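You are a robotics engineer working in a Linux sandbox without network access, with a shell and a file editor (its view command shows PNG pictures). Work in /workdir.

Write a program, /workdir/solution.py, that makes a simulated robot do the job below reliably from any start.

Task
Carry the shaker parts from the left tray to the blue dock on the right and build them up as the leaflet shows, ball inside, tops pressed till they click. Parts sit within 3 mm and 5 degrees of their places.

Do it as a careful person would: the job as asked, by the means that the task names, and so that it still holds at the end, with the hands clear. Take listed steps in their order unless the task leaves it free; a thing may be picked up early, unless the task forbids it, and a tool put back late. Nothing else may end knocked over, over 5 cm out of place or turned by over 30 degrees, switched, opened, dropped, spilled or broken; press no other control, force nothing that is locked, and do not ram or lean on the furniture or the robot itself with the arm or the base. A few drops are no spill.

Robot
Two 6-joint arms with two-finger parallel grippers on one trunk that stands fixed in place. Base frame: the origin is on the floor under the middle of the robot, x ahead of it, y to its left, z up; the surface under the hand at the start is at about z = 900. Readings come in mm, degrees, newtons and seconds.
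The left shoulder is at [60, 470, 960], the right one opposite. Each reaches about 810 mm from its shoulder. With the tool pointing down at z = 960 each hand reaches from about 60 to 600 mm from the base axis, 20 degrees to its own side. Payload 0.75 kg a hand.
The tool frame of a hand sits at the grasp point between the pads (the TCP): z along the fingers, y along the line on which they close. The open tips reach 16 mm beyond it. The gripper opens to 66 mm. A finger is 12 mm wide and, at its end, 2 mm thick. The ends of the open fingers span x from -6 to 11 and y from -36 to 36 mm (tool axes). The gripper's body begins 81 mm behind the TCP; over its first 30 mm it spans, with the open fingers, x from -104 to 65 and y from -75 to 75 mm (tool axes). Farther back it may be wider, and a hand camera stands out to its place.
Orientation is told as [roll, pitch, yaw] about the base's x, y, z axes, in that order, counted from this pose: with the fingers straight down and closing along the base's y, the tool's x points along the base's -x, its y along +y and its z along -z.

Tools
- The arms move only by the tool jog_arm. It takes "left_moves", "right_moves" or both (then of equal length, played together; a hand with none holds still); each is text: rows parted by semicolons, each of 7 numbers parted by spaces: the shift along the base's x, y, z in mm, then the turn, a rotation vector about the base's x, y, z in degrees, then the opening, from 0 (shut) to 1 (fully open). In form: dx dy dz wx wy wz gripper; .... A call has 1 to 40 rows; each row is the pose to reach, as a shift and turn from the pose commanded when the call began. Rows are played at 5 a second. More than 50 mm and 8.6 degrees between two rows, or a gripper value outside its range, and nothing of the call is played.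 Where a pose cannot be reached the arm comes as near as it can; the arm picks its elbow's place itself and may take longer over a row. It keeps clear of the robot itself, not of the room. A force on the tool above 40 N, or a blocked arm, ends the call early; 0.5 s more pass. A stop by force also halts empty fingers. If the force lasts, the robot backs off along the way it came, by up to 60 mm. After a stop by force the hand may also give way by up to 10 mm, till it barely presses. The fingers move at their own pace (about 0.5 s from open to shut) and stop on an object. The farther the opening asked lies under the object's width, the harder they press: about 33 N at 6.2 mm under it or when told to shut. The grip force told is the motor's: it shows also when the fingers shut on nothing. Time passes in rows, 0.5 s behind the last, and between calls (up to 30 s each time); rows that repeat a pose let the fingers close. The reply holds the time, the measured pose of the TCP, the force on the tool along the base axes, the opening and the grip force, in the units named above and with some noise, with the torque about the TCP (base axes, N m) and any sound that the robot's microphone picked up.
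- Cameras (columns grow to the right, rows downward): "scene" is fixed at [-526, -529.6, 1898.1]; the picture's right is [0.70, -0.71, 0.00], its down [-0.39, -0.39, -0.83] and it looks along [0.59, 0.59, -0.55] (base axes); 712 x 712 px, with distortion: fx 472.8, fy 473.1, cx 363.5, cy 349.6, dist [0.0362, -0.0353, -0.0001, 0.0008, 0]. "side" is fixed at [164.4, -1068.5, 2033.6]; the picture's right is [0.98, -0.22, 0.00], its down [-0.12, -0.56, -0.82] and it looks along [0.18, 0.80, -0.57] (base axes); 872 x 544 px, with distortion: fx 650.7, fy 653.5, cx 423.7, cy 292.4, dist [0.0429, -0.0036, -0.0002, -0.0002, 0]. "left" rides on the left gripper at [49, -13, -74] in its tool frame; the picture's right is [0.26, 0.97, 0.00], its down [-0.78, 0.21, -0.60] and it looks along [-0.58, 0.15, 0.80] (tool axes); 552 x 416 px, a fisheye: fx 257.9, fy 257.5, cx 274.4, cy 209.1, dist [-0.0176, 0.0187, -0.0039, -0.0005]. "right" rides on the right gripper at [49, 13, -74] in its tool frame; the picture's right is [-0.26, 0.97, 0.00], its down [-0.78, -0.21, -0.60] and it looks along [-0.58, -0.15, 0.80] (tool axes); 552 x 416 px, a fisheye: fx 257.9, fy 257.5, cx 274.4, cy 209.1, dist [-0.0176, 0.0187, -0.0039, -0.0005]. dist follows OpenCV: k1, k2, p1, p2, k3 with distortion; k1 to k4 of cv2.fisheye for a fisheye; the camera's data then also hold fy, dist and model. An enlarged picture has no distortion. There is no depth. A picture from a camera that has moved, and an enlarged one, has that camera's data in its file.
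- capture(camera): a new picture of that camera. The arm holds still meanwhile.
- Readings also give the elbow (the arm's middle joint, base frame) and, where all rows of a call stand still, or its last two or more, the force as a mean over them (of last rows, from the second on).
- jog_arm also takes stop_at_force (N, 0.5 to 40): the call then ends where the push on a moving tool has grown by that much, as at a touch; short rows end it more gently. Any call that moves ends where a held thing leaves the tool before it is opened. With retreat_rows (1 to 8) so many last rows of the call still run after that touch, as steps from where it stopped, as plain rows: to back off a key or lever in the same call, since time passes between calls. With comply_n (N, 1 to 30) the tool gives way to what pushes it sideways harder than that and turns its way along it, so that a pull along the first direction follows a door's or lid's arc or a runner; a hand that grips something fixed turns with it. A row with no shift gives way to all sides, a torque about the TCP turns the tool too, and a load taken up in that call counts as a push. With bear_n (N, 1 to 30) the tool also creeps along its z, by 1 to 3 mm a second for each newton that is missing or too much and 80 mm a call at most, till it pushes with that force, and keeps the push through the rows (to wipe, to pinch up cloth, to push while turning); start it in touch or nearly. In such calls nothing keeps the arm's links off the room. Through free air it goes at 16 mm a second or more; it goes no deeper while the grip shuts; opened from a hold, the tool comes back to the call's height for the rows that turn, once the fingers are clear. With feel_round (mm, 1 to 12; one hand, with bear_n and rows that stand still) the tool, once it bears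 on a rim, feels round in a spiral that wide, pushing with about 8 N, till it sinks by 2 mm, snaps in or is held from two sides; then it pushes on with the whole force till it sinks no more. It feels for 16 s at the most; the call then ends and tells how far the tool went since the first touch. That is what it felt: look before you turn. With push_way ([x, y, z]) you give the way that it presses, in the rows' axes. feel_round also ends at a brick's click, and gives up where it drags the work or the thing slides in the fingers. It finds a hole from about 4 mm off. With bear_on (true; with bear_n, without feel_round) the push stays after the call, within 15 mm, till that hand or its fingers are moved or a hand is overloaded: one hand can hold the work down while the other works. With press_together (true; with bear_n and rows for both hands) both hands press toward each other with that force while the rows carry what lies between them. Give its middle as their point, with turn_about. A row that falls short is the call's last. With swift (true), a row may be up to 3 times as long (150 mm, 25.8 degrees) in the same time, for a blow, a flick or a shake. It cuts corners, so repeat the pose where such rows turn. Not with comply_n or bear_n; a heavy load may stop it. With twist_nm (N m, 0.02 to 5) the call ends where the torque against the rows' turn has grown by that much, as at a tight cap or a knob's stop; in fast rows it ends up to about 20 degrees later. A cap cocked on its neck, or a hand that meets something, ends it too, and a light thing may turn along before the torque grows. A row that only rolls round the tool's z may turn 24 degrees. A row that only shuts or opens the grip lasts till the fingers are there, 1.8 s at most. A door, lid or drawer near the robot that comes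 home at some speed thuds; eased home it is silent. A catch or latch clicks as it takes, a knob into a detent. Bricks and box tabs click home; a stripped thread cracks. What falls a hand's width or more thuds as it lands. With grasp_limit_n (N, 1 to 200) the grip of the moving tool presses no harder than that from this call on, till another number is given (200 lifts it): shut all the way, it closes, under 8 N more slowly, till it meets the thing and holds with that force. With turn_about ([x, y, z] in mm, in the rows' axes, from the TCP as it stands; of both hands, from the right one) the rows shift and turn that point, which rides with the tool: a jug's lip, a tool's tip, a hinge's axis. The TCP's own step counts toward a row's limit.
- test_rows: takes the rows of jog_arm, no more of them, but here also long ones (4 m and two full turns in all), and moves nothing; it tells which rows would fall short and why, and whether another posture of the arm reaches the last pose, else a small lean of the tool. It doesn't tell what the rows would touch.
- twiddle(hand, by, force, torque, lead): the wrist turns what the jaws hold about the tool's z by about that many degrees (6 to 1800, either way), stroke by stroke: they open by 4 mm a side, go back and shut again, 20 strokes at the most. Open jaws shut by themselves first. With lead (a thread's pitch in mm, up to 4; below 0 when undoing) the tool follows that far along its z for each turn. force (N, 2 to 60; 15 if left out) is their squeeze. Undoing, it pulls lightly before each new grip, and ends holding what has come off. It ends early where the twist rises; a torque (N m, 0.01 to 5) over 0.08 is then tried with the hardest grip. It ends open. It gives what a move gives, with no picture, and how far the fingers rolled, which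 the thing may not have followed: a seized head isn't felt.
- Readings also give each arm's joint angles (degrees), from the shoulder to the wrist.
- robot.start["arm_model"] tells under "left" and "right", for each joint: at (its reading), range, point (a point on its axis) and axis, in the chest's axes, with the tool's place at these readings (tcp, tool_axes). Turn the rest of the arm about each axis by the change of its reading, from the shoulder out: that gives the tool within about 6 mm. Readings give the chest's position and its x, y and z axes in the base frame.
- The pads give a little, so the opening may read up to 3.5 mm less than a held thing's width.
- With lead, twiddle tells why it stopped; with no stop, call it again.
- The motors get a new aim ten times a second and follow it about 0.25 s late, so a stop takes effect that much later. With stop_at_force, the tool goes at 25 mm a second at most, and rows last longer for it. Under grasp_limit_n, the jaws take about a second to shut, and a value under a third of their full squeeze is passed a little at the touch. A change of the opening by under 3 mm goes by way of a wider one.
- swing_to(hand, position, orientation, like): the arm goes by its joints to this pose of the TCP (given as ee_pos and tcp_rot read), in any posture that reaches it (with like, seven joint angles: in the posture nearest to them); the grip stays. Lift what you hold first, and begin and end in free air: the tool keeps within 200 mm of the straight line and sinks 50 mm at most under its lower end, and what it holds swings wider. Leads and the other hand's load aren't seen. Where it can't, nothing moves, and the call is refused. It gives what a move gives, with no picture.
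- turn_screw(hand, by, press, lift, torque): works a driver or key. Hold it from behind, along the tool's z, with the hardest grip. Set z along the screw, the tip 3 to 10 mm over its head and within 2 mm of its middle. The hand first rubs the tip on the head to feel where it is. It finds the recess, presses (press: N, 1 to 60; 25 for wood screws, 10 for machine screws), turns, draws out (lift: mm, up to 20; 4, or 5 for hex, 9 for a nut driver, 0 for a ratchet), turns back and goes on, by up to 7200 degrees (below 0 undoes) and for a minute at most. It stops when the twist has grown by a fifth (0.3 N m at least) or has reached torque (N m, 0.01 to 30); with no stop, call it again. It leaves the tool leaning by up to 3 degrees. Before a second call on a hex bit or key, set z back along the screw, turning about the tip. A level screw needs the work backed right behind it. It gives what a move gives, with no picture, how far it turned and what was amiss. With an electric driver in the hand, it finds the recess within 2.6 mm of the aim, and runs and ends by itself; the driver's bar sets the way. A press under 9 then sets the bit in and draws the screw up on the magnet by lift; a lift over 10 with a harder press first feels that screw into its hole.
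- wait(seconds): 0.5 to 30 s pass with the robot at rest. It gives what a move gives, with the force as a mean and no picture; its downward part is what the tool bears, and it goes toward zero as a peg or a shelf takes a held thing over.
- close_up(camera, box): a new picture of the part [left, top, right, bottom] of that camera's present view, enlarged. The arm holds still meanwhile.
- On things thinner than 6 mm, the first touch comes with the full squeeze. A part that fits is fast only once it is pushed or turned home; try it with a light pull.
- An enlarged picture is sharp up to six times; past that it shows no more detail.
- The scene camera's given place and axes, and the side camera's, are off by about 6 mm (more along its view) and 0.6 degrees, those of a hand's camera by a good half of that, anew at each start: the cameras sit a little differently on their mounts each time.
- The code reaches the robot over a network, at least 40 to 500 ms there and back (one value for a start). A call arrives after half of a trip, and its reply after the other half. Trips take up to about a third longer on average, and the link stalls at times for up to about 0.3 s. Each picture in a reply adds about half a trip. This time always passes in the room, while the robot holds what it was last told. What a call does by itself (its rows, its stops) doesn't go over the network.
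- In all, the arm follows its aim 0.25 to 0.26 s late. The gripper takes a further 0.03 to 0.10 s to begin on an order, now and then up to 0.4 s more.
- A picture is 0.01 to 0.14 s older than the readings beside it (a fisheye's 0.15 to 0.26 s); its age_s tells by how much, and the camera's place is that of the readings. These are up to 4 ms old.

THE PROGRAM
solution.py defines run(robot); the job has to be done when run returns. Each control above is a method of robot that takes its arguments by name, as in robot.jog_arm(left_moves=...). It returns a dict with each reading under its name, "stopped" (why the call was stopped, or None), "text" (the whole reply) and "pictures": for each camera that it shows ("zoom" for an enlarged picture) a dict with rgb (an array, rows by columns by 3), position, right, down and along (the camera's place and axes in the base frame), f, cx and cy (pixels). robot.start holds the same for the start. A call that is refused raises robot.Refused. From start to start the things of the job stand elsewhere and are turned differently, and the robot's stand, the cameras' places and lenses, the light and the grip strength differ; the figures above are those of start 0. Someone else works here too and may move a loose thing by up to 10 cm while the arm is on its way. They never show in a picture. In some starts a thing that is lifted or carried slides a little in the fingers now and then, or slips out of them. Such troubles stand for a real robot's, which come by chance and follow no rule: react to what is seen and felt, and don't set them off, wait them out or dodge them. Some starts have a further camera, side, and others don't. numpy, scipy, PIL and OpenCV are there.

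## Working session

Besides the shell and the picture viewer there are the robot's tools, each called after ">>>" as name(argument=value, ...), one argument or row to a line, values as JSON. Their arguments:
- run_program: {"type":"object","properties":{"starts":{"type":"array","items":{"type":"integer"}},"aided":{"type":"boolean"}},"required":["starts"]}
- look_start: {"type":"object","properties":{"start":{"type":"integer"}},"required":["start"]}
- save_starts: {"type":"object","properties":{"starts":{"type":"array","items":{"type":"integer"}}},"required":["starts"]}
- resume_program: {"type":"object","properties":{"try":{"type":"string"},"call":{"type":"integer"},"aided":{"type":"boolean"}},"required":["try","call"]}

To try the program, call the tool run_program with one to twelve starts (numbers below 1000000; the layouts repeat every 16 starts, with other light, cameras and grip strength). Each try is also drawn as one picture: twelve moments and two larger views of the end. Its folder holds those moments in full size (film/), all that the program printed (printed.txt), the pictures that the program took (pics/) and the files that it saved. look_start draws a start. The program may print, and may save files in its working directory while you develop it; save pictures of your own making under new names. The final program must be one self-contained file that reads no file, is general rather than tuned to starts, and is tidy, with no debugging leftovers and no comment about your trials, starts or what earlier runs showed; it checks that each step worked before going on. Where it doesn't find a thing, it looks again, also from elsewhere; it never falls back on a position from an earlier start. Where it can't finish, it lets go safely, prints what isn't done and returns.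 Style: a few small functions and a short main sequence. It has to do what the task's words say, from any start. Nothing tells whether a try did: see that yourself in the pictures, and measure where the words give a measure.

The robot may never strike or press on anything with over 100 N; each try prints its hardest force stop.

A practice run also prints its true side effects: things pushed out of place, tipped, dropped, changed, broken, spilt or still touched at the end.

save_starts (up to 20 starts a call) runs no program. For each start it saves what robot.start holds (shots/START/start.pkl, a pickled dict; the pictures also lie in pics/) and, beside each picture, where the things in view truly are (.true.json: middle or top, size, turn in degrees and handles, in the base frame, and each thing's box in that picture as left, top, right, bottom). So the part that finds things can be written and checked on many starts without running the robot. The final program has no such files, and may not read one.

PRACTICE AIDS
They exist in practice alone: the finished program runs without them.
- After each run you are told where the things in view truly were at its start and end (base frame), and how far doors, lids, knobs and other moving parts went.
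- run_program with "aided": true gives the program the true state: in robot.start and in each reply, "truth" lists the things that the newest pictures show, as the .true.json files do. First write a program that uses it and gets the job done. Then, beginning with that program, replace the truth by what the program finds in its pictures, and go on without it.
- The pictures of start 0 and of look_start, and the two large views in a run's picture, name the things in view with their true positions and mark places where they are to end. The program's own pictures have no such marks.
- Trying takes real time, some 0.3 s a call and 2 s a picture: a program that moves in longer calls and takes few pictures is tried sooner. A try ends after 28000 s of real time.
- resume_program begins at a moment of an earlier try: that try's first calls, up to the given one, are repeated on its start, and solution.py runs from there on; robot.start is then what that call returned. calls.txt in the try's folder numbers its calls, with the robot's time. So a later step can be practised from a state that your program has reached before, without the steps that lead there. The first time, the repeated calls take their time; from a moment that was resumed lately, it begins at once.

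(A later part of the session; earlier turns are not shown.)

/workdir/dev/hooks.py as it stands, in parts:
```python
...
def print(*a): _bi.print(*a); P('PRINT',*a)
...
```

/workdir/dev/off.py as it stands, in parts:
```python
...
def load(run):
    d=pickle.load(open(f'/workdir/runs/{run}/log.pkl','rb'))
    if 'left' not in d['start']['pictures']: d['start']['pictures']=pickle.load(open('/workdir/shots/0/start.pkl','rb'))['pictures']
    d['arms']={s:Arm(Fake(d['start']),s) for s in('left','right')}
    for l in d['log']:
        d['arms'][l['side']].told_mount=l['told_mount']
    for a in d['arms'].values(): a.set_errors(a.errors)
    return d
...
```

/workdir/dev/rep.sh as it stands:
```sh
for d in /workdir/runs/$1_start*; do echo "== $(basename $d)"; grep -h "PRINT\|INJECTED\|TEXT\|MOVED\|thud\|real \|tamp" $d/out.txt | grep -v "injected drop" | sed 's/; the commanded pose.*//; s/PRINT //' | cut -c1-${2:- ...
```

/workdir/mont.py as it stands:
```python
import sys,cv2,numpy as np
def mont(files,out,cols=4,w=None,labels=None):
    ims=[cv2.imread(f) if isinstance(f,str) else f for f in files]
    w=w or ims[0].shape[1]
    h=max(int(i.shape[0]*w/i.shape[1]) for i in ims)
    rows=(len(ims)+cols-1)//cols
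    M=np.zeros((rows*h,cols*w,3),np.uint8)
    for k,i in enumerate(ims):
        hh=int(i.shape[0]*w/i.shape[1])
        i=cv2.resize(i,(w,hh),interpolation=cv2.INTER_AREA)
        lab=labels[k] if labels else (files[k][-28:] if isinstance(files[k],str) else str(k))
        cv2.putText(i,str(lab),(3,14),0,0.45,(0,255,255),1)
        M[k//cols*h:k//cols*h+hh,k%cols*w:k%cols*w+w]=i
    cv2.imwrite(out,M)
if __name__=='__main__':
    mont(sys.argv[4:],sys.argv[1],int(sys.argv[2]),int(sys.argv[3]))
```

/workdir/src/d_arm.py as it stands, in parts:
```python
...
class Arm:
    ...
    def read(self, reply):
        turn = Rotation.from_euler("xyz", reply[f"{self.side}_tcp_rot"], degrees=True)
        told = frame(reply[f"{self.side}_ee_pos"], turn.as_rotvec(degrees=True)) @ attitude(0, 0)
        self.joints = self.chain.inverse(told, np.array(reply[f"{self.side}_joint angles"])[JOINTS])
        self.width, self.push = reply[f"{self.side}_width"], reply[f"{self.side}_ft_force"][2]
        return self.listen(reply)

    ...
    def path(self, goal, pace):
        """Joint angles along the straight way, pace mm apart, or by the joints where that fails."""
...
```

>>> run_program(
  starts=[329,330,331,332,333,334,335],
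  aided=true,
)

```text
start 329: the program ran to its end; ended at 1089 s after 699 calls; force stops 0; side effects: none; picture: runs/027_start329/film.png
truly, at the start (base frame, mm): shaker tin middle [543.0, 366.0, 953.0], turned 15.0 degrees; chilling ball middle [444.0, 314.0, 921.0], turned -93.0 degrees; copper jigger middle [410.0, 173.0, 939.0], turned 179.0 degrees; strainer top middle [331.0, 205.0, 930.0], turned 93.0 degrees; shaker cap middle [422.0, 89.0, 911.0], turned -171.0 degrees; drying tray middle [394.0, 272.0, 906.0], turned -93.0 degrees; shaker dock middle [420.0, -370.0, 920.0], turned -90.0 degrees; plastic cup middle [400.0, 510.0, 944.0], turned -90.0 degrees; plastic cup middle [510.0, 510.0, 944.0], turned 10.0 degrees; plastic cup middle [360.0, 610.0, 944.0], turned 60.0 degrees; plastic cup middle [470.0, 600.0, 944.0], turned -40.0 degrees; lane two send button middle [621.0, 202.0, 902.0], slid to -0.0 (shut 0.0, open 2.0); lane five send button middle [629.0, -494.0, 902.0], slid to -0.0 (shut 0.0, open 2.0); sponge middle [370.0, -810.0, 916.0]
truly, at the end (base frame, mm): shaker tin middle [421.0, -338.0, 969.0], turned -66.0 degrees; chilling ball middle [421.0, -340.0, 936.0], turned -177.0 degrees; copper jigger middle [420.0, -415.0, 951.0], turned -160.0 degrees; strainer top middle [421.0, -338.0, 1039.0], turned 38.0 degrees; shaker cap middle [421.0, -338.0, 1062.0], turned 124.0 degrees; plastic cup middle [400.0, 510.0, 944.0], turned -90.0 degrees; plastic cup middle [360.0, 610.0, 944.0], turned 60.0 degrees; shaker dock middle [420.0, -370.0, 920.0], turned -90.0 degrees; drying tray middle [394.0, 272.0, 906.0], turned -93.0 degrees; plastic cup middle [510.0, 510.0, 944.0], turned 10.0 degrees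; plastic cup middle [470.0, 600.0, 944.0], turned -40.0 degrees; tall glass middle [400.0, 740.0, 975.0], turned -90.0 degrees
truly, parts that move: lane two send button slides from 0 (shut) to 2 (open) mm: -0 at the start, -0 to -0 on the way, -0 at the end; lane five send button slides from 0 (shut) to 2 (open) mm: -0 at the start, -0 to -0 on the way, -0 at the end; lane one send button slides from 0 (shut) to 2 (open) mm: -0 at the start, -0 to -0 on the way, -0 at the end; lane three send button slides from 0 (shut) to 2 (open) mm: -0 at the start, -0 to -0 on the way, -0 at the end; shaker lid turns from 0 (shut) to 100 (open) degrees: 100 at the start, 100 to 100 on the way, 100 at the end; lane four send button slides from 0 (shut) to 2 (open) mm: -0 at the start, -0 to -0 on the way, -0 at the end; lane six send button slides from 0 (shut) to 2 (open) mm: -0 at the start, -0 to -0 on the way, -0 at the end
Mishap: the strainer is not in the left hand.
Mishap: the left arm was stopped: stopped in row 1 (left hand): the held thing left the tool; the commanded pose is now the measured one.
Mishap: the strainer is not in the left hand.
Mishap: the left arm was stopped: stopped in row 2 (left hand): the held thing left the tool; the commanded pose is now the measured one.
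The shaker is built.

start 330: the program ran to its end; ended at 868 s after 597 calls; force stops 0; side effects: none; picture: runs/027_start330/film.png
truly, at the start (base frame, mm): shaker tin middle [475.0, 257.0, 957.0], turned -111.0 degrees; chilling ball middle [574.0, 243.0, 920.0], turned 158.0 degrees; copper jigger middle [553.0, 13.0, 935.0], turned 98.0 degrees; strainer top middle [418.0, 80.0, 930.0], turned -111.0 degrees; shaker cap middle [513.0, 143.0, 915.0], turned -161.0 degrees; tall glass middle [450.0, 640.0, 975.0], turned -90.0 degrees; plastic cup middle [410.0, 510.0, 944.0], turned 60.0 degrees; lid middle [630.0, 650.0, 1129.0], turned -70.0 degrees; orange juice bottle middle [630.0, 650.0, 1016.0], turned -70.0 degrees; plastic cup middle [520.0, 500.0, 944.0], turned -40.0 degrees; drying tray middle [483.0, 152.0, 906.0], turned -111.0 degrees; plastic cup middle [450.0, 410.0, 944.0], turned -90.0 degrees; jigger middle [650.0, 530.0, 944.0], turned -90.0 degrees; lane three send button middle [657.0, -130.0, 902.0], slid to -0.0 (shut 0.0, open 2.0); plastic cup middle [560.0, 410.0, 944.0], turned 10.0 degrees
truly, at the end (base frame, mm): shaker tin middle [471.0, -438.0, 969.0], turned 166.0 degrees; chilling ball middle [469.0, -436.0, 936.0], turned 163.0 degrees; copper jigger middle [471.0, -515.0, 951.0], turned 134.0 degrees; strainer top middle [471.0, -438.0, 1039.0], turned -147.0 degrees; shaker cap middle [471.0, -438.0, 1062.0], turned 146.0 degrees; plastic cup middle [410.0, 510.0, 944.0], turned 60.0 degrees; plastic cup middle [450.0, 410.0, 944.0], turned -90.0 degrees; shaker dock middle [470.0, -470.0, 920.0], turned -90.0 degrees; tall glass middle [450.0, 640.0, 975.0], turned -90.0 degrees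; plastic cup middle [520.0, 500.0, 944.0], turned -40.0 degrees; plastic cup middle [560.0, 410.0, 944.0], turned 10.0 degrees; lid middle [630.0, 650.0, 1129.0], turned -70.0 degrees
truly, parts that move: lane three send button slides from 0 (shut) to 2 (open) mm: -0 at the start, -0 to -0 on the way, -0 at the end; lane two send button slides from 0 (shut) to 2 (open) mm: -0 at the start, -0 to -0 on the way, -0 at the end; lane one send button slides from 0 (shut) to 2 (open) mm: -0 at the start, -0 to -0 on the way, -0 at the end; lane four send button slides from 0 (shut) to 2 (open) mm: -0 at the start, -0 to -0 on the way, -0 at the end; lane five send button slides from 0 (shut) to 2 (open) mm: -0 at the start, -0 to -0 on the way, -0 at the end; lane six send button slides from 0 (shut) to 2 (open) mm: -0 at the start, -0 to -0 on the way, -0 at the end
Mishap: the tin does not show where it was expected.
The shaker is built.

start 331: the program ran to its end; ended at 835 s after 564 calls; force stops 0; side effects: none; picture: runs/027_start331/film.png
truly, at the start (base frame, mm): shaker tin middle [324.0, 387.0, 957.0], turned 34.0 degrees; chilling ball middle [524.0, 407.0, 916.0], turned -58.0 degrees; copper jigger middle [319.0, 70.0, 935.0], turned -126.0 degrees; strainer top middle [313.0, 270.0, 930.0], turned 103.0 degrees; shaker cap middle [418.0, 314.0, 915.0], turned -22.0 degrees; drying tray middle [346.0, 341.0, 906.0], turned -90.0 degrees; plastic cup middle [350.0, 560.0, 944.0], turned -90.0 degrees; plastic cup middle [460.0, 560.0, 944.0], turned 10.0 degrees; shaker dock middle [370.0, -320.0, 920.0], turned -90.0 degrees; plastic cup middle [310.0, 660.0, 944.0], turned 60.0 degrees; plastic cup middle [420.0,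 650.0, 944.0], turned -40.0 degrees; lane two send button middle [571.0, 252.0, 902.0], slid to -0.0 (shut 0.0, open 2.0); lane one send button middle [600.0, 487.0, 902.0], slid to -0.0 (shut 0.0, open 2.0); sponge middle [320.0, -760.0, 916.0]; lane five send button middle [579.0, -444.0, 902.0], slid to -0.0 (shut 0.0, open 2.0); jigger middle [550.0, 680.0, 944.0], turned -90.0 degrees
truly, at the end (base frame, mm): shaker tin middle [371.0, -287.0, 969.0], turned -34.0 degrees; chilling ball middle [370.0, -288.0, 936.0], turned -137.0 degrees; copper jigger middle [370.0, -364.0, 951.0], turned -115.0 degrees; strainer top middle [371.0, -287.0, 1039.0], turned 55.0 degrees; shaker cap middle [371.0, -287.0, 1062.0], turned -47.0 degrees; plastic cup middle [350.0, 560.0, 944.0], turned -90.0 degrees; drying tray middle [346.0, 341.0, 906.0], turned -90.0 degrees; shaker dock middle [370.0, -320.0, 920.0], turned -90.0 degrees; plastic cup middle [310.0, 660.0, 944.0], turned 60.0 degrees; plastic cup middle [460.0, 560.0, 944.0], turned 10.0 degrees; plastic cup middle [420.0, 650.0, 944.0], turned -40.0 degrees; sponge middle [320.0, -760.0, 916.0]; lane five send button middle [579.0, -444.0, 902.0], slid to -0.0 (shut 0.0, open 2.0); tall glass middle [350.0, 790.0, 975.0], turned -90.0 degrees
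truly, parts that move: lane two send button slides from 0 (shut) to 2 (open) mm: -0 at the start, -0 to -0 on the way, -0 at the end; lane one send button slides from 0 (shut) to 2 (open) mm: -0 at the start, -0 to -0 on the way, -0 at the end; lane five send button slides from 0 (shut) to 2 (open) mm: -0 at the start, -0 to -0 on the way, -0 at the end; lane three send button slides from 0 (shut) to 2 (open) mm: -0 at the start, -0 to -0 on the way, -0 at the end; lane four send button slides from 0 (shut) to 2 (open) mm: -0 at the start, -0 to -0 on the way, -0 at the end; shaker lid turns from 0 (shut) to 100 (open) degrees: 100 at the start, 100 to 100 on the way, 100 at the end; lane six send button slides from 0 (shut) to 2 (open) mm: -0 at the start, -0 to -0 on the way, -0 at the end
Mishap: the cap does not show where it was expected.
The shaker is built.

start 332: the program ran to its end; ended at 659 s after 528 calls; force stops 0; side effects: none; picture: runs/027_start332/film.png
truly, at the start (base frame, mm): shaker tin middle [309.0, 379.0, 957.0], turned 9.0 degrees; chilling ball middle [513.0, 366.0, 916.0], turned -16.0 degrees; copper jigger middle [492.0, 101.0, 935.0], turned -179.0 degrees; strainer top middle [330.0, 206.0, 930.0], turned -144.0 degrees; shaker cap middle [445.0, -11.0, 911.0], turned 32.0 degrees; drying tray middle [341.0, 296.0, 906.0], turned -91.0 degrees; plastic cup middle [350.0, 510.0, 944.0], turned -90.0 degrees; plastic cup middle [460.0, 510.0, 944.0], turned 10.0 degrees; lane two send button middle [571.0, 202.0, 902.0], slid to -0.0 (shut 0.0, open 2.0); lane three send button middle [557.0, -30.0, 902.0], slid to -0.0 (shut 0.0, open 2.0); plastic cup middle [310.0, 610.0, 944.0], turned 60.0 degrees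; plastic cup middle [420.0, 600.0, 944.0], turned -40.0 degrees; lane one send button middle [600.0, 437.0, 902.0], slid to -0.0 (shut 0.0, open 2.0); shaker dock middle [370.0, -370.0, 920.0], turned -90.0 degrees; lane four send button middle [561.0, -261.0, 902.0], slid to -0.0 (shut 0.0, open 2.0)
truly, at the end (base frame, mm): shaker tin middle [371.0, -337.0, 969.0], turned -66.0 degrees; chilling ball middle [367.0, -339.0, 936.0], turned -99.0 degrees; copper jigger middle [370.0, -415.0, 951.0], turned -165.0 degrees; strainer top middle [371.0, -337.0, 1039.0], turned 164.0 degrees; shaker cap middle [371.0, -337.0, 1062.0], turned -2.0 degrees; plastic cup middle [350.0, 510.0, 944.0], turned -90.0 degrees; plastic cup middle [310.0, 610.0, 944.0], turned 60.0 degrees; shaker dock middle [370.0, -370.0, 920.0], turned -90.0 degrees; drying tray middle [341.0, 296.0, 906.0], turned -91.0 degrees; plastic cup middle [460.0, 510.0, 944.0], turned 10.0 degrees; plastic cup middle [420.0, 600.0, 944.0], turned -40.0 degrees; tall glass middle [350.0, 740.0, 975.0], turned -90.0 degrees; lid middle [530.0, 750.0, 1129.0], turned -70.0 degrees
truly, parts that move: lane two send button slides from 0 (shut) to 2 (open) mm: -0 at the start, -0 to -0 on the way, -0 at the end; lane three send button slides from 0 (shut) to 2 (open) mm: -0 at the start, -0 to -0 on the way, -0 at the end; lane one send button slides from 0 (shut) to 2 (open) mm: -0 at the start, -0 to -0 on the way, -0 at the end; lane four send button slides from 0 (shut) to 2 (open) mm: -0 at the start, -0 to -0 on the way, -0 at the end; lane five send button slides from 0 (shut) to 2 (open) mm: -0 at the start, -0 to -0 on the way, -0 at the end; shaker lid turns from 0 (shut) to 100 (open) degrees: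 100 at the start, 100 to 100 on the way, 100 at the end
The shaker is built.

start 333: the program ran to its end; ended at 866 s after 633 calls; force stops 0; side effects: none; picture: runs/027_start333/film.png
truly, at the start (base frame, mm): shaker tin middle [519.0, 508.0, 953.0], turned 141.0 degrees; chilling ball middle [344.0, 567.0, 916.0], turned 13.0 degrees; copper jigger middle [362.0, 400.0, 939.0], turned -82.0 degrees; strainer top middle [380.0, 249.0, 930.0], turned -70.0 degrees; shaker cap middle [361.0, 338.0, 915.0], turned -59.0 degrees; drying tray middle [383.0, 346.0, 906.0], turned -70.0 degrees; plastic cup middle [350.0, 611.0, 944.0], turned -90.0 degrees; shaker dock middle [370.0, -270.0, 920.0], turned -90.0 degrees; plastic cup middle [460.0, 610.0, 944.0], turned 10.0 degrees; sponge middle [320.0, -710.0, 916.0]; plastic cup middle [310.0, 710.0, 944.0], turned 60.0 degrees; lane two send button middle [571.0, 302.0, 902.0], slid to -0.0 (shut 0.0, open 2.0); plastic cup middle [420.0, 700.0, 944.0], turned -40.0 degrees; lane five send button middle [579.0, -394.0, 902.0], slid to -0.0 (shut 0.0, open 2.0); lane one send button middle [600.0, 537.0, 902.0], slid to -0.0 (shut 0.0, open 2.0); lane six send button middle [613.0, -627.0, 902.0], slid to -0.0 (shut 0.0, open 2.0)
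truly, at the end (base frame, mm): shaker tin middle [371.0, -238.0, 969.0], turned 59.0 degrees; chilling ball middle [370.0, -238.0, 936.0], turned -153.0 degrees; copper jigger middle [369.0, -315.0, 951.0], turned -98.0 degrees; strainer top middle [371.0, -238.0, 1039.0], turned -111.0 degrees; shaker cap middle [371.0, -238.0, 1062.0], turned -78.0 degrees; plastic cup middle [352.0, 614.0, 944.0], turned -87.0 degrees; drying tray middle [383.0, 346.0, 906.0], turned -70.0 degrees; shaker dock middle [370.0, -270.0, 920.0], turned -90.0 degrees; plastic cup middle [460.0, 610.0, 944.0], turned 10.0 degrees; plastic cup middle [310.0, 710.0, 944.0], turned 60.0 degrees; sponge middle [320.0, -710.0, 916.0]; plastic cup middle [420.0, 700.0, 944.0], turned -40.0 degrees
truly, parts that move: lane two send button slides from 0 (shut) to 2 (open) mm: -0 at the start, -0 to -0 on the way, -0 at the end; lane five send button slides from 0 (shut) to 2 (open) mm: -0 at the start, -0 to -0 on the way, -0 at the end; lane one send button slides from 0 (shut) to 2 (open) mm: -0 at the start, -0 to -0 on the way, -0 at the end; lane six send button slides from 0 (shut) to 2 (open) mm: -0 at the start, -0 to -0 on the way, -0 at the end; lane three send button slides from 0 (shut) to 2 (open) mm: -0 at the start, -0 to -0 on the way, -0 at the end; shaker lid turns from 0 (shut) to 100 (open) degrees: 100 at the start, 100 to 100 on the way, 100 at the end; lane four send button slides from 0 (shut) to 2 (open) mm: -0 at the start, -0 to -0 on the way, -0 at the end
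Mishap: the cap does not show where it was expected.
The shaker is built.

start 334: the program ran to its end; ended at 947 s after 699 calls; force stops 0; side effects: none; picture: runs/027_start334/film.png
truly, at the start (base frame, mm): shaker tin middle [386.0, 380.0, 957.0], turned -172.0 degrees; chilling ball middle [554.0, 337.0, 916.0], turned -53.0 degrees; copper jigger middle [472.0, 89.0, 935.0], turned -81.0 degrees; strainer top middle [382.0, 235.0, 930.0], turned -104.0 degrees; shaker cap middle [541.0, 183.0, 911.0], turned -36.0 degrees; plastic cup middle [400.0, 510.0, 944.0], turned -90.0 degrees; drying tray middle [403.0, 289.0, 906.0], turned -90.0 degrees; plastic cup middle [510.0, 510.0, 944.0], turned 10.0 degrees; plastic cup middle [360.0, 610.0, 944.0], turned 60.0 degrees; plastic cup middle [470.0, 600.0, 944.0], turned -40.0 degrees; shaker dock middle [420.0, -370.0, 920.0], turned -90.0 degrees; lane one send button middle [650.0, 437.0, 902.0], slid to -0.0 (shut 0.0, open 2.0); lane two send button middle [621.0, 202.0, 902.0], slid to -0.0 (shut 0.0, open 2.0); jigger middle [600.0, 630.0, 944.0], turned -90.0 degrees; tall glass middle [400.0, 740.0, 975.0], turned -90.0 degrees; lane five send button middle [629.0, -494.0, 902.0], slid to -0.0 (shut 0.0, open 2.0)
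truly, at the end (base frame, mm): shaker tin middle [421.0, -338.0, 969.0], turned 102.0 degrees; chilling ball middle [420.0, -339.0, 936.0], turned -166.0 degrees; copper jigger middle [419.0, -415.0, 951.0], turned -46.0 degrees; strainer top middle [421.0, -338.0, 1039.0], turned 83.0 degrees; shaker cap middle [421.0, -338.0, 1062.0], turned -82.0 degrees; plastic cup middle [400.0, 510.0, 944.0], turned -90.0 degrees; shaker dock middle [420.0, -370.0, 920.0], turned -90.0 degrees; plastic cup middle [360.0, 610.0, 944.0], turned 60.0 degrees; drying tray middle [403.0, 289.0, 906.0], turned -90.0 degrees; plastic cup middle [510.0, 510.0, 944.0], turned 10.0 degrees; plastic cup middle [470.0, 600.0, 944.0], turned -40.0 degrees; tall glass middle [400.0, 740.0, 975.0], turned -90.0 degrees
truly, parts that move: lane one send button slides from 0 (shut) to 2 (open) mm: -0 at the start, -0 to -0 on the way, -0 at the end; lane two send button slides from 0 (shut) to 2 (open) mm: -0 at the start, -0 to -0 on the way, -0 at the end; lane five send button slides from 0 (shut) to 2 (open) mm: -0 at the start, -0 to -0 on the way, -0 at the end; lane three send button slides from 0 (shut) to 2 (open) mm: -0 at the start, -0 to -0 on the way, -0 at the end; lane four send button slides from 0 (shut) to 2 (open) mm: -0 at the start, -0 to -0 on the way, -0 at the end; lane six send button slides from 0 (shut) to 2 (open) mm: -0 at the start, -0 to -0 on the way, -0 at the end
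Mishap: the left arm was stopped: stopped in row 17 (left hand): the held thing left the tool; the commanded pose is now the measured one.
Mishap: the strainer is not in the left hand.
Mishap: the left arm was stopped: stopped in row 2 (left hand): the held thing left the tool; the commanded pose is now the measured one.
Mishap: the left arm was stopped: stopped in row 6 (left hand): the held thing left the tool; the commanded pose is now the measured one.
Mishap: the jigger does not show where it was expected.
The shaker is built.

start 335: the program ran to its end; ended at 760 s after 535 calls; force stops 0; side effects: none; picture: runs/027_start335/film.png
truly, at the start (base frame, mm): shaker tin middle [343.0, 303.0, 957.0], turned -156.0 degrees; chilling ball middle [470.0, 307.0, 920.0], turned -164.0 degrees; copper jigger middle [562.0, 233.0, 935.0], turned -171.0 degrees; strainer top middle [370.0, 145.0, 930.0], turned -90.0 degrees; shaker cap middle [325.0, 24.0, 911.0], turned -3.0 degrees; shaker dock middle [420.0, -420.0, 920.0], turned -90.0 degrees; drying tray middle [405.0, 235.0, 906.0], turned -90.0 degrees; plastic cup middle [400.0, 460.0, 944.0], turned -90.0 degrees; plastic cup middle [510.0, 460.0, 944.0], turned 10.0 degrees; plastic cup middle [360.0, 560.0, 944.0], turned 60.0 degrees; lane five send button middle [629.0, -544.0, 902.0], slid to -0.0 (shut 0.0, open 2.0); lane two send button middle [621.0, 152.0, 902.0], slid to -0.0 (shut 0.0, open 2.0); lane four send button middle [611.0, -311.0, 902.0], slid to -0.0 (shut 0.0, open 2.0); plastic cup middle [470.0, 550.0, 944.0], turned -40.0 degrees
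truly, at the end (base frame, mm): shaker tin middle [421.0, -388.0, 969.0], turned 130.0 degrees; chilling ball middle [421.0, -389.0, 936.0], turned 95.0 degrees; copper jigger middle [420.0, -464.0, 951.0], turned -179.0 degrees; strainer top middle [421.0, -388.0, 1039.0], turned -141.0 degrees; shaker cap middle [421.0, -388.0, 1062.0], turned -56.0 degrees; plastic cup middle [400.0, 460.0, 944.0], turned -90.0 degrees; plastic cup middle [360.0, 560.0, 944.0], turned 60.0 degrees; shaker dock middle [420.0, -420.0, 920.0], turned -90.0 degrees; plastic cup middle [470.0, 550.0, 944.0], turned -40.0 degrees; plastic cup middle [510.0, 460.0, 944.0], turned 10.0 degrees; tall glass middle [400.0, 690.0, 975.0], turned -90.0 degrees; drying tray middle [405.0, 235.0, 906.0], turned -90.0 degrees; lid middle [580.0, 700.0, 1129.0], turned -70.0 degrees
truly, parts that move: lane five send button slides from 0 (shut) to 2 (open) mm: -0 at the start, -0 to -0 on the way, -0 at the end; lane two send button slides from 0 (shut) to 2 (open) mm: -0 at the start, -0 to -0 on the way, -0 at the end; lane four send button slides from 0 (shut) to 2 (open) mm: -0 at the start, -0 to -0 on the way, -0 at the end; lane three send button slides from 0 (shut) to 2 (open) mm: -0 at the start, -0 to -0 on the way, -0 at the end; lane one send button slides from 0 (shut) to 2 (open) mm: -0 at the start, -0 to -0 on the way, -0 at the end; lane six send button slides from 0 (shut) to 2 (open) mm: -0 at the start, -0 to -0 on the way, -0 at the end
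Mishap: the strainer does not show where it was expected.
The shaker is built.
```

```bash
cd /workdir; bash dev/rep.sh 027 110
```

```text
== 027_start329
[261] Mishap: the strainer is not in the left hand.
[262] Mishap: the left arm was stopped: stopped in row 1 (left hand): the held thing left the tool
[300] Mishap: the strainer is not in the left hand.
[301] Mishap: the left arm was stopped: stopped in row 2 (left hand): the held thing left the tool
[699] The shaker is built.
[699] real 1020 cpu 132 pictures 157
== 027_start330
[30] Mishap: the tin does not show where it was expected.
[597] The shaker is built.
[597] real 818 cpu 92 pictures 121
== 027_start331
[371] Mishap: the cap does not show where it was expected.
[564] The shaker is built.
[564] real 763 cpu 85 pictures 118
== 027_start332
[528] The shaker is built.
[528] real 646 cpu 74 pictures 101
== 027_start333
[441] Mishap: the cap does not show where it was expected.
[633] The shaker is built.
[633] real 833 cpu 102 pictures 134
== 027_start334
[178] Mishap: the left arm was stopped: stopped in row 17 (left hand): the held thing left the tool
[269] Mishap: the strainer is not in the left hand.
[270] Mishap: the left arm was stopped: stopped in row 2 (left hand): the held thing left the tool
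[548] Mishap: the left arm was stopped: stopped in row 6 (left hand): the held thing left the tool
[574] Mishap: the jigger does not show where it was expected.
[699] The shaker is built.
[699] real 880 cpu 125 pictures 153
== 027_start335
[240] Mishap: the strainer does not show where it was expected.
[535] The shaker is built.
[535] real 705 cpu 83 pictures 116
```

```bash
cd /workdir && ls v | head -40; ls shots | tr '\n' ' '; ls shots/3 shots/3/pics; ls runs | head -30; cat dev/sh.py
```

```text
a.png
0 1 10 100 1000 100003 11 12 12345 13 14 15 16 17 2 2026 213 250001 3 34 4 400009 5 500014 51 5555 6 654321 7 77777 777777 8 888888 9 999998 999999 shots/3:
pics
start.pkl

shots/3/pics:
000_left.json
000_left.png
000_left.true.json
000_right.json
000_right.png
000_right.true.json
000_scene.json
000_scene.png
000_scene.true.json
000_side.json
000_side.png
000_side.true.json
002_start0
003_start0
004_start0
004_start1
004_start2
006_start0
006_start1
007_start0
007_start1
008_start0
008_start1
009_start0
010_start1
010_start13
010_start2
010_start3
010_start5
010_start7
011_start1
011_start8
012_start10
012_start11
012_start14
012_start4
012_start6
013_start0
013_start5
014_start0
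015_start0
016_start0
exec(open('/workdir/dev/off.py').read())
d=load(sys.argv[1]); idx=eval(sys.argv[2]) if len(sys.argv)>2 else range(len(d['log']))
cols=int(sys.argv[3]) if len(sys.argv)>3 else 6
ims=[];lb=[]
for i in idx:
    if i>=len(d['log']): break
    l=d['log'][i]; ims.append(show(view_of(d,l,own=True),[(NM[n],p) for n,p in l.get('items',[])] if len(sys.argv)<5 else [],k=1 if cols>3 else 2)); lb.append(f"{i} {l['side'][0]} {l.get('match',0):.2f} {[n for n in l['stack'] if n not in('sight','sightings','measure','remeasure')][0]}")
os.system('rm -f /workdir/v/*.png'); mont(ims,'/workdir/v/a.png',cols,1680//cols,lb)
```

```bash
cd /workdir && cat > dev/leaf.py <<'E'
import pickle,json,numpy as np,cv2
tiles=[]
for s in range(16):
    p=pickle.load(open(f'shots/{s}/start.pkl','rb'))['pictures']
    dock=None
    for c in p:
        t=json.load(open(f'shots/{s}/pics/000_{c}.true.json'))
        t=t if isinstance(t,list) else t.get('things',t)
        for o in t:
            if o['name']=='shaker dock': dock=np.array(o['centre'])
    c=p['right']; 
    if dock is None: dock=np.array([420,-370,920])
    tgt=dock+[400,230,130]
    R=np.array([c['right'],c['down'],c['along']]); e=np.array(c['position'])
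    best=None
    for name in ('scene',):
        c=p[name]; R=np.array([c['right'],c['down'],c['along']]); q=R@(tgt-np.array(c['position']))
        u,v=q[:2]/q[2]*c['f']+[c['cx'],c['cy']]; r=330*c['f']/q[2]
        M=np.array([[2*r/420,0,u-r],[0,2*r/420,v-r]])
        best=cv2.warpAffine(c['rgb'],M,(420,420),flags=cv2.INTER_CUBIC|cv2.WARP_INVERSE_MAP)
    cv2.putText(best,str(s),(5,20),0,0.7,(255,255,0),2); tiles.append(best)
cv2.imwrite('v/a.png',np.vstack([np.hstack(tiles[i:i+4]) for i in range(0,16,4)])[...,::-1])
E
python dev/leaf.py
```

```text
(no output)
```

View /workdir/v/a.png

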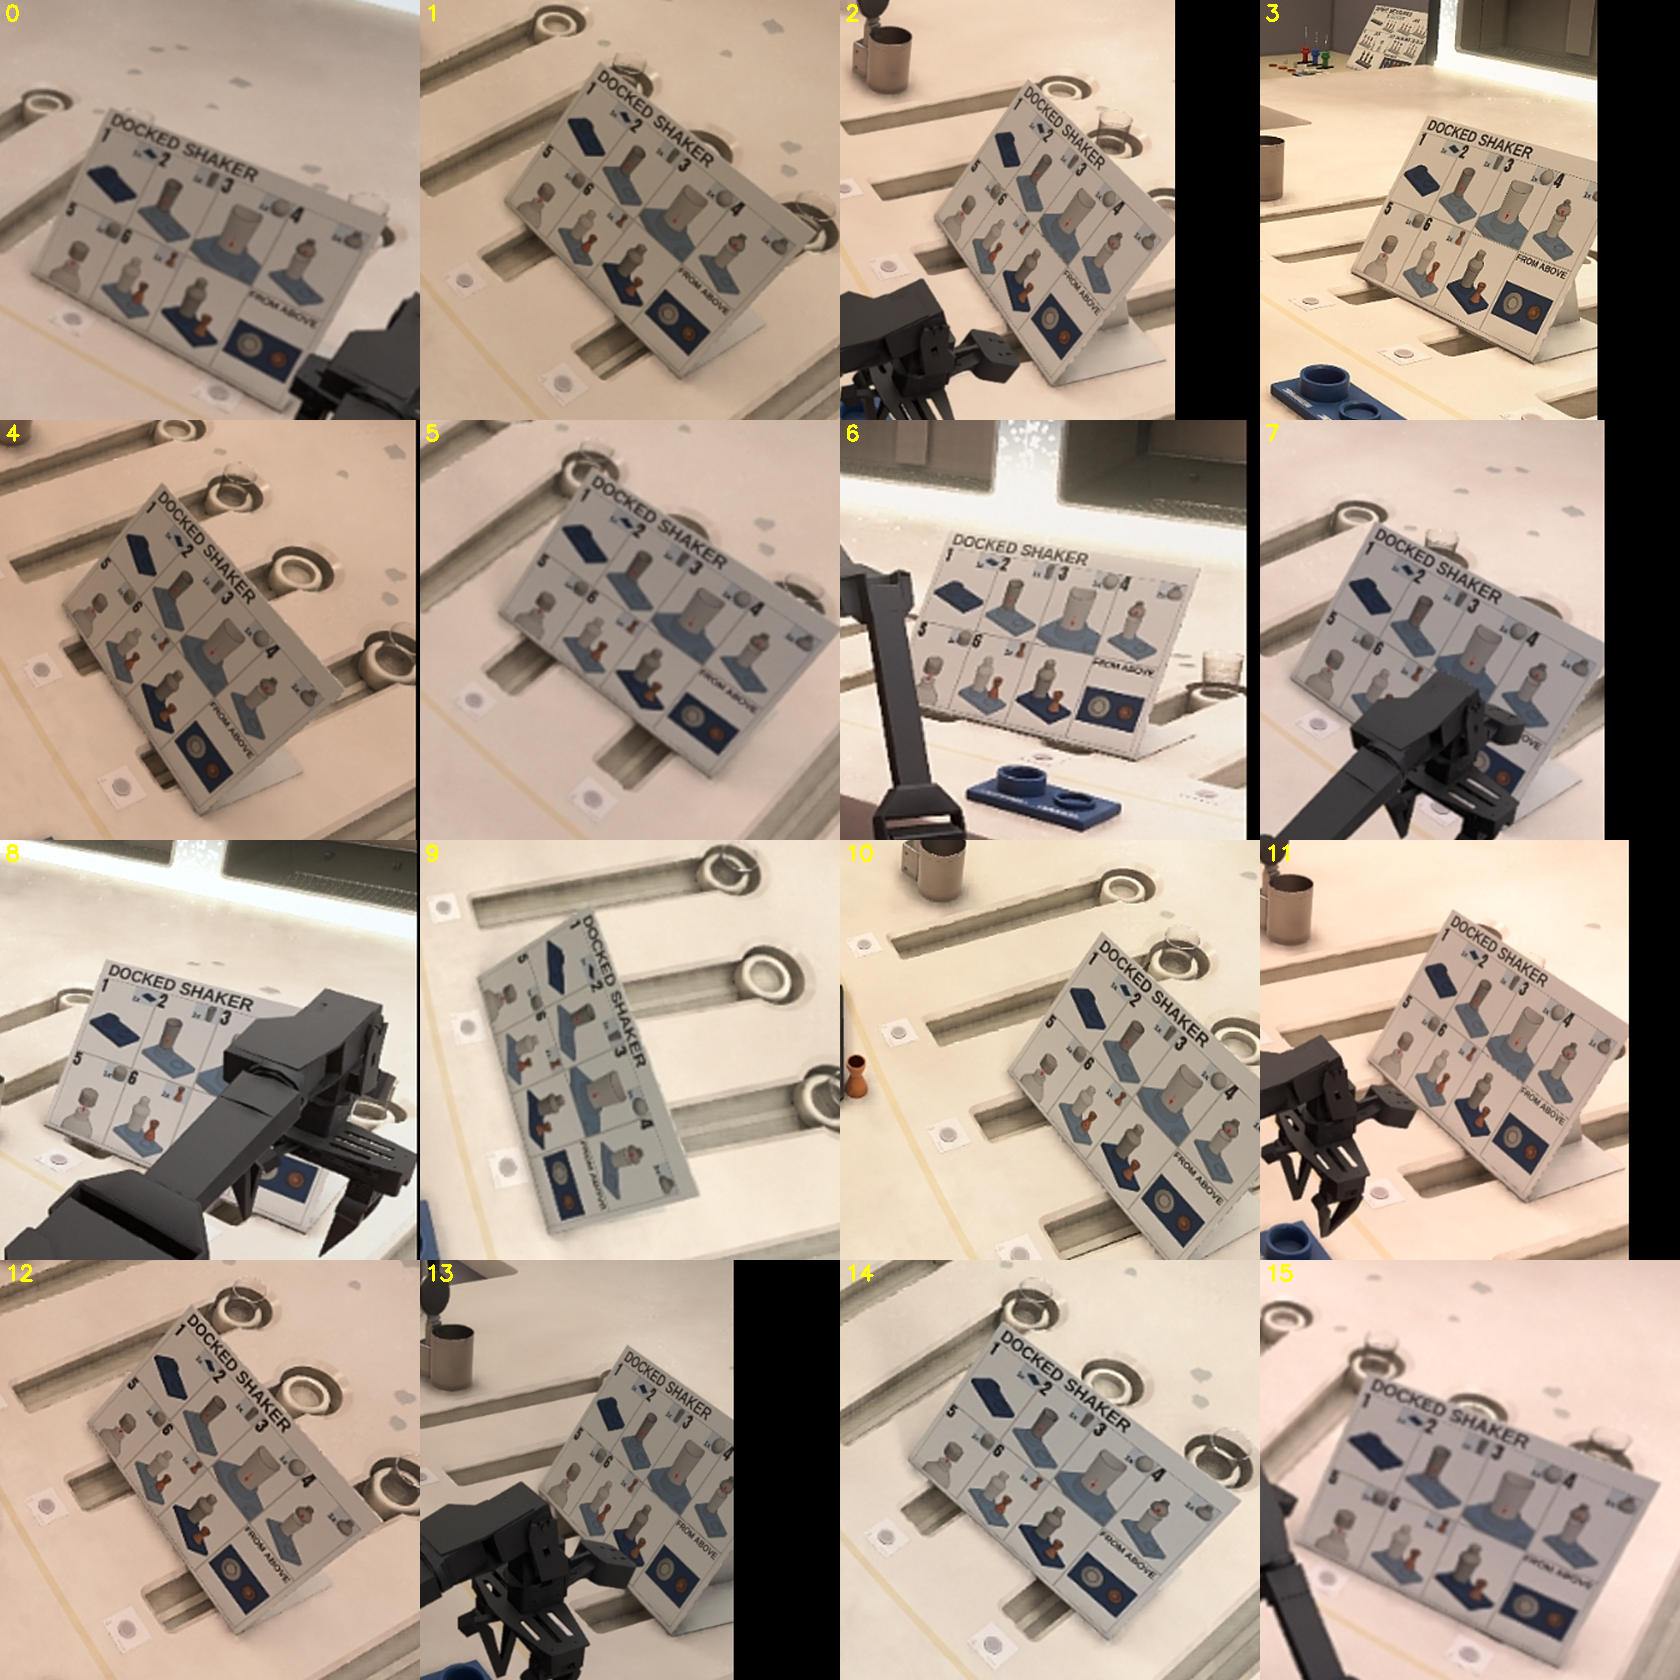

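```bash
cd /workdir && cat dev/off.py; cat > dev/ball.py <<'E'
exec(open('/workdir/dev/off.py').read())
import glob
for pat in sys.argv[1:]:
  for r in sorted(glob.glob(f'/workdir/runs/{pat}_start*')):
    if not os.path.exists(r+'/log.pkl'): continue
    d=pickle.load(open(r+'/log.pkl','rb')); out=[]; last=None
    for l in d['log']:
        t={o['name']:o for o in l.get('truth') or []}
        if 'chilling ball' in t and 'shaker tin' in t:
            b,n=np.array(t['chilling ball']['centre']),np.array(t['shaker tin']['centre'])
            if np.linalg.norm((b-n)[:2])<12 and n[1]<-150:
                s=tuple((b-n).round(1))
                if s!=last: out.append(f"{l['call']}:{s[0]:g},{s[1]:g},{s[2]:g}")
                last=s
    print(os.path.basename(r),' '.join(out))
E
python dev/ball.py 01? 020 024 026 027
```

```text
"""offline helpers"""
import sys,glob,pickle,json,os
sys.path[:0]=['/workdir']
from mont import mont
for _f in sorted(glob.glob('/workdir/src/*.py')): exec(compile(open(_f).read(),_f,'exec'))
np.set_printoptions(precision=2,suppress=True,linewidth=200)
class Fake:
    def __init__(s,st): s.start=st
    def wait(s,**k): return s.start
    def capture(s,camera): return s.start
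def load(run):
    d=pickle.load(open(f'/workdir/runs/{run}/log.pkl','rb'))
    if 'left' not in d['start']['pictures']: d['start']['pictures']=pickle.load(open('/workdir/shots/0/start.pkl','rb'))['pictures']
    d['arms']={s:Arm(Fake(d['start']),s) for s in('left','right')}
    for l in d['log']:
        d['arms'][l['side']].told_mount=l['told_mount']
    for a in d['arms'].values(): a.set_errors(a.errors)
    return d
def view_of(d,l,target=None,radius=None,own=False,bare=False):
    a=d['arms'][l['side']]; a.width=l['width']; a.joints=l['joints']
    if own: a.set_errors(l['errors'])
    p=dict(l['pic'],rgb=cv2.imdecode(l['pic']['png'],1))
    return View(p,a.pose@a.mount,l['target'] if target is None else target,radius or l['radius'],[] if bare else apply(a.pose,finger_pieces(a.width)))
def truth(s):
    T={}
    for k in os.listdir('/workdir/shots'):
      if int(k)%16==s%16:
        for f in glob.glob(f'/workdir/shots/{k}/pics/*.true.json'):
            for t in json.load(open(f))['things']:
                if t['name']=='plastic cup': T.setdefault('cups',{})[tuple(t['centre'])]=t
                else: T[t['name']]=t
    return T
def show(v,items=(),gamma=.7,k=1):
    im=(255*(v.rgb/255)**gamma).astype(np.uint8)[...,::-1].copy(); im[v.clear==0]=im[v.clear==0]//2+np.uint8([60,0,0])
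    im=cv2.resize(im,None,fx=k,fy=k)
    for n,(shape,pose) in enumerate(items):
        for u in v.outline(shape,pose)[1]: cv2.circle(im,tuple(np.round(((u+.5)*k-.5)*16).astype(int).tolist()),10,[(0,255,0),(0,0,255),(255,255,0),(0,255,255),(255,0,255),(255,128,0)][min(n,5)],-1,cv2.LINE_AA,4)
    return np.ascontiguousarray(np.rot90(im,-1))
NM={s.name:s for s in [*LEAST_MATCH,DOCK,TRAY]}
010_start1 
010_start13 
010_start2 
010_start3 
010_start5 
010_start7 
011_start1 
011_start8 
012_start10 
012_start11 
012_start14 
012_start4 
012_start6 
013_start0 
013_start5 
014_start0 
015_start0 
016_start0 
016_start1 
016_start2 
016_start7 
017_start3 261:0,0,48 279:2,0,-33 280:-1,2,-33 281:0,1,-33 293:7,-6,-32 303:2,0,-32 304:1,0,-32 305:1,0,-33 312:0,-1,-32 313:1,-1,-33 316:3,0,-32 317:3,0,-33 319:4,0,-33 323:4,-1,-33 326:3,-1,-33 333:3,2,-33 337:4,2,-33 338:4,2,-32 354:-3,0,-32 356:-3,0,-33 365:-3,1,-33 367:-4,1,-33 370:-3,0,-33 380:-3,0,-32 382:-3,0,-33 388:-1,0,-33 391:-1,-1,-33 394:-1,-1,-32 395:0,0,-33 402:-1,0,-33 403:-1,0,-32 404:-1,-1,-33 411:-1,0,-33 416:-1,-1,-33 418:-2,-1,-33 419:-2,0,-33 422:0,-2,-33 425:-1,-1,-33 429:0,-1,-32 430:0,-1,-33
018_start0 270:-2,4,-33 437:0,0,-33 574:-1,0,-33 669:-2,0,-33 671:-2,1,-33
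018_start1 361:-1,0,-33 724:-1,1,-33
018_start2 268:-1,0,-33 557:-1,1,-33
018_start3 246:0,1,-33 322:1,1,-33
019_start13 421:-1,-1,85 437:-1,0,-33 700:-1,1,-33 951:-1,2,-33 954:-1,3,-33
019_start4 
019_start5 214:1,1,87 230:0,0,-33 386:0,-1,-33 402:0,0,-33 632:0,4,-33
019_start6 
019_start7 339:-2,0,84 353:0,0,-33 579:1,0,-33 732:-1,3,-32 735:-1,-5,-33
019_start9 485:0,0,88 499:0,1,-33 793:-1,0,-33
020_start10 319:2,-3,97 322:-2,1,88 336:-1,0,-33 434:0,0,-33 450:1,0,-33
020_start11 331:-1,0,97 334:-1,0,89 348:-2,0,-33 452:3,3,-33 461:1,-2,-33 565:2,-3,-33
020_start12 269:-3,0,101 272:-2,0,89 286:-3,-1,-33 545:-3,-2,-33
020_start14 311:0,2,97 314:-1,-1,87 327:-1,0,-33 421:0,0,-33 438:-1,0,-33
020_start15 296:-2,0,102 299:-1,0,89 313:-3,3,-33 412:-3,4,-33 426:-2,3,-33 499:-2,4,-33
020_start8 389:-2,0,100 392:-2,0,93 405:-2,0,-33 506:-1,0,-33 518:-1,1,-33 631:1,0,-33
024_start320 292:0,0,94 295:-1,1,87 309:-1,0,-33 423:-1,1,-33 526:0,2,-33
024_start321 324:1,0,92 327:-1,-1,86 342:0,-1,-33 452:1,0,-33
024_start322 295:-2,0,97 298:-1,-1,87 314:-1,-2,-33 817:-1,-1,-33 833:-1,0,-33 949:-2,0,-33
024_start323 290:-2,-1,107 293:-4,1,90 305:-2,0,-33 365:2,4,-33
024_start324 329:-2,0,95 332:-1,1,84 346:0,2,-33 563:1,2,-33 581:-1,3,-33 679:0,3,-33 693:0,2,-33 800:0,3,-33
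024_start325 283:-3,0,98 286:-2,0,87 299:-1,0,-33 396:0,0,-33 415:-1,0,-33
024_start326 311:-2,0,104 314:-4,0,90 327:-2,-1,-33 384:-1,-1,-33
024_start327 363:0,-3,97 366:-2,0,88 380:-2,-1,-33 497:-3,0,-33 596:-3,-1,-33 609:-2,-1,-33
026_start328 333:-3,0,97 336:-2,1,89 349:0,-2,-33 445:-1,-2,-33 521:0,-2,-33 533:0,-1,-33
027_start329 217:-1,0,98 220:-1,-2,86 233:0,-1,-33 570:0,-2,-33
027_start330 240:0,-1,98 243:-1,0,86 256:-2,2,-33 353:-3,2,-33 469:-2,2,-33
027_start331 227:-2,1,97 231:-1,-1,87 246:-2,0,-33 339:-1,0,-33 482:-1,-1,-33
027_start332 217:-1,-3,103 220:-3,0,88 234:-2,-2,-33 330:-4,-2,-33
027_start333 248:-1,1,94 251:-1,0,86 267:-1,0,-33 507:-1,-1,-33 519:-1,0,-33
027_start334 224:-2,0,92 227:-1,0,84 240:-1,0,-33 507:0,-1,-33 520:-1,-1,-33
027_start335 205:-3,1,98 208:-2,0,90 222:0,-1,-33
```

```bash
cd /workdir && python - <<'E'
import json,pickle
d=pickle.load(open('runs/027_start332/log.pkl','rb'))
for o in d['log'][-1]['truth']:
    if o['name'] in('chilling ball','shaker tin','shaker dock','shaker cap'): print(o)
t=json.load(open('shots/3/pics/000_scene.true.json'))
print(type(t), t.keys() if isinstance(t,dict) else [o for o in t if o['name'] in('chilling ball','shaker dock')])
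E
grep -n "HEARD\|ball" runs/027_start332/out.txt | cut -c1-200 | head -40
```

```text
{'name': 'shaker tin', 'centre': [371.0, -337.0, 969.0], 'size': [57.0, 57.0, 105.0], 'yaw': -66.0, 'tilt': 0, 'foot_top_z': [916.0, 1021.0]}
{'name': 'chilling ball', 'centre': [367.0, -339.0, 936.0], 'size': [32.0, 32.0, 32.0], 'yaw': -99.0, 'tilt': 5, 'foot_top_z': [919.0, 953.0]}
{'name': 'shaker cap', 'centre': [371.0, -337.0, 1062.0], 'size': [34.0, 34.0, 23.0], 'yaw': -2.0, 'tilt': 0, 'foot_top_z': [1051.0, 1074.0]}
{'name': 'shaker dock', 'centre': [370.0, -370.0, 920.0], 'size': [170.0, 100.0, 40.0], 'yaw': -90.0, 'tilt': 0, 'foot_top_z': [900.0, 940.0]}
<class 'dict'> dict_keys(['time_s', 'things'])
11:[21]   #9 l notice/scan ball 0.42 d [-0.79  0.32 -0.07 -0.   -0.  ] at [487.3 105.3 915.9] lean 0.0 ([513.0, 366.0, 916.0], 0)
44:[139]   #30 l notice/scan ball 0.94 d [-1.57  0.32  0.33 -0.   -0.  ] at [519.5 372.4 916.3] lean 0.0 ([513.0, 366.0, 916.0], 0)
45:[139] scan ((array([456.08, 382.05, 900.  ]), (0, 30)), ['strainer', 'cap', 'jigger', 'ball'], 2)
48:[145]   #34 l notice/scan ball 0.90 d [-1.6   1.06  0.12 -0.   -0.  ] at [517.9 373.4 916.1] lean 0.0 ([513.0, 366.0, 916.0], 0)
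49:[145] scan ((array([519.51, 372.38, 900.  ]), (45, 25)), ['strainer', 'cap', 'jigger', 'ball'], 2)
50:[145] plan ('right', 'ball', '43673179097.7', 'tilt 0')
51:[148] scan ((array([360.56,  10.  , 900.  ]),), ['strainer', 'cap', 'jigger', 'ball'], 2)
52:[151] scan ((array([439.24, 191.72, 900.  ]),), ['strainer', 'cap', 'jigger', 'ball'], 2)
54:[151] plan ('left', 'ball', '0.3', 'tilt 5')
55:[151] plan ('right', 'ball', '43673179097.8', 'tilt 0')
56:[154]   #37 l pick/shift ball 0.95 d [-0.04 -0.69  0.78  0.   -0.  ] at [517.9 372.7 916.9] lean 0.0 ([513.0, 366.0, 916.0], 0)
57:[159]   #38 l pick/shift ball 0.96 d [-0.57 -0.1   0.31  0.   -0.  ] at [517.3 372.6 917.2] lean 0.0 ([513.0, 366.0, 916.0], 0)
58:[163]   #39 l pick/shift ball 0.86 d [-0.12  0.26  0.41 -0.   -0.  ] at [517.2 372.9 917.6] lean 0.0 ([513.0, 366.0, 916.0], 0)
59:[167]   #40 l check_hold/pick ball 0.92 d [ 1.31 -0.53  2.56  0.    0.  ] at [518.  373.2 941.2] lean 1.4 ([513.0, 366.0, 940.0], 1)
60:[167] pick ('left', 'ball', 'tilt 5 width 30.4')
62:[170]   #41 l check_hold/set_down ball 0.96 d [-0.05 -0.52  0.97  0.   -0.  ] at [316.9  -9.9 960.6] lean 0.8 ([310.0, -15.0, 961.0], 1)
64:[190]   #42 l shift/fetch ball 0.94 d [ 0.09 -0.13  0.07  0.    0.  ] at [316.6 -10.5 916.1] lean 0.0 ([310.0, -16.0, 916.0], 2)
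65:[190] plan ('right', 'ball', '0.1', 'tilt 0')
66:[195]   #43 r pick/fetch ball 0.96 d [-0.21 -2.2   0.05  0.   -0.  ] at [316.4 -12.7 916.1] lean 0.0 ([310.0, -16.0, 916.0], 2)
67:[201]   #44 r pick/fetch ball 0.92 d [-0.19 -0.25  0.14  0.   -0.  ] at [316.2 -12.9 916.3] lean 0.0 ([310.0, -16.0, 916.0], 2)
68:[209]   #45 r pick/fetch ball 0.80 d [-0.24 -0.02  0.06  0.   -0.  ] at [315.9 -13.  916.3] lean 0.0 ([310.0, -16.0, 916.0], 2)
69:[213]   #46 r check_hold/pick ball 0.78 d [ 0.39  0.95 -1.18 -0.    0.  ] at [316.6 -13.  946.2] lean 0.4 ([310.0, -16.0, 948.0], 2)
70:[213] pick ('right', 'ball', 'tilt 0 width 30.5')
72:[217]   #47 r bring_over/put_in_ball tin 0.86 d [ 0.36 -0.13 -0.23 -0.03  0.23] at [ 378.8 -334.9  969.1] lean 0.5 ([371.0, -337.0, 969.0], 0)
73:[220]   #48 r check_hold/bring_over ball 0.88 d [ 0.68  0.69 -0.41 -0.    0.  ] at [ 378.3 -333.  1055.8] lean 0.3 ([368.0, -337.0, 1057.0], 2)
75:[234]   #49 r seen_at_goal/verify ball 0.93 d [-0.45 -0.67  0.07  0.   -0.  ] at [ 378.1 -335.6  936.4] lean 0.5 ([369.0, -339.0, 936.0], 1)
76:[234] seen_at_goal ('ball', True)
77:[234] install ('ball', 291.9)
107:[333] HEARD snap jog_arm ['play', 'nudge', 'press', 'put_on'] [3.5, 2.6, 15.6]
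126:[406] HEARD snap jog_arm ['play', 'nudge', 'press', 'put_on'] [3.8, 1.6, 13.7]
```

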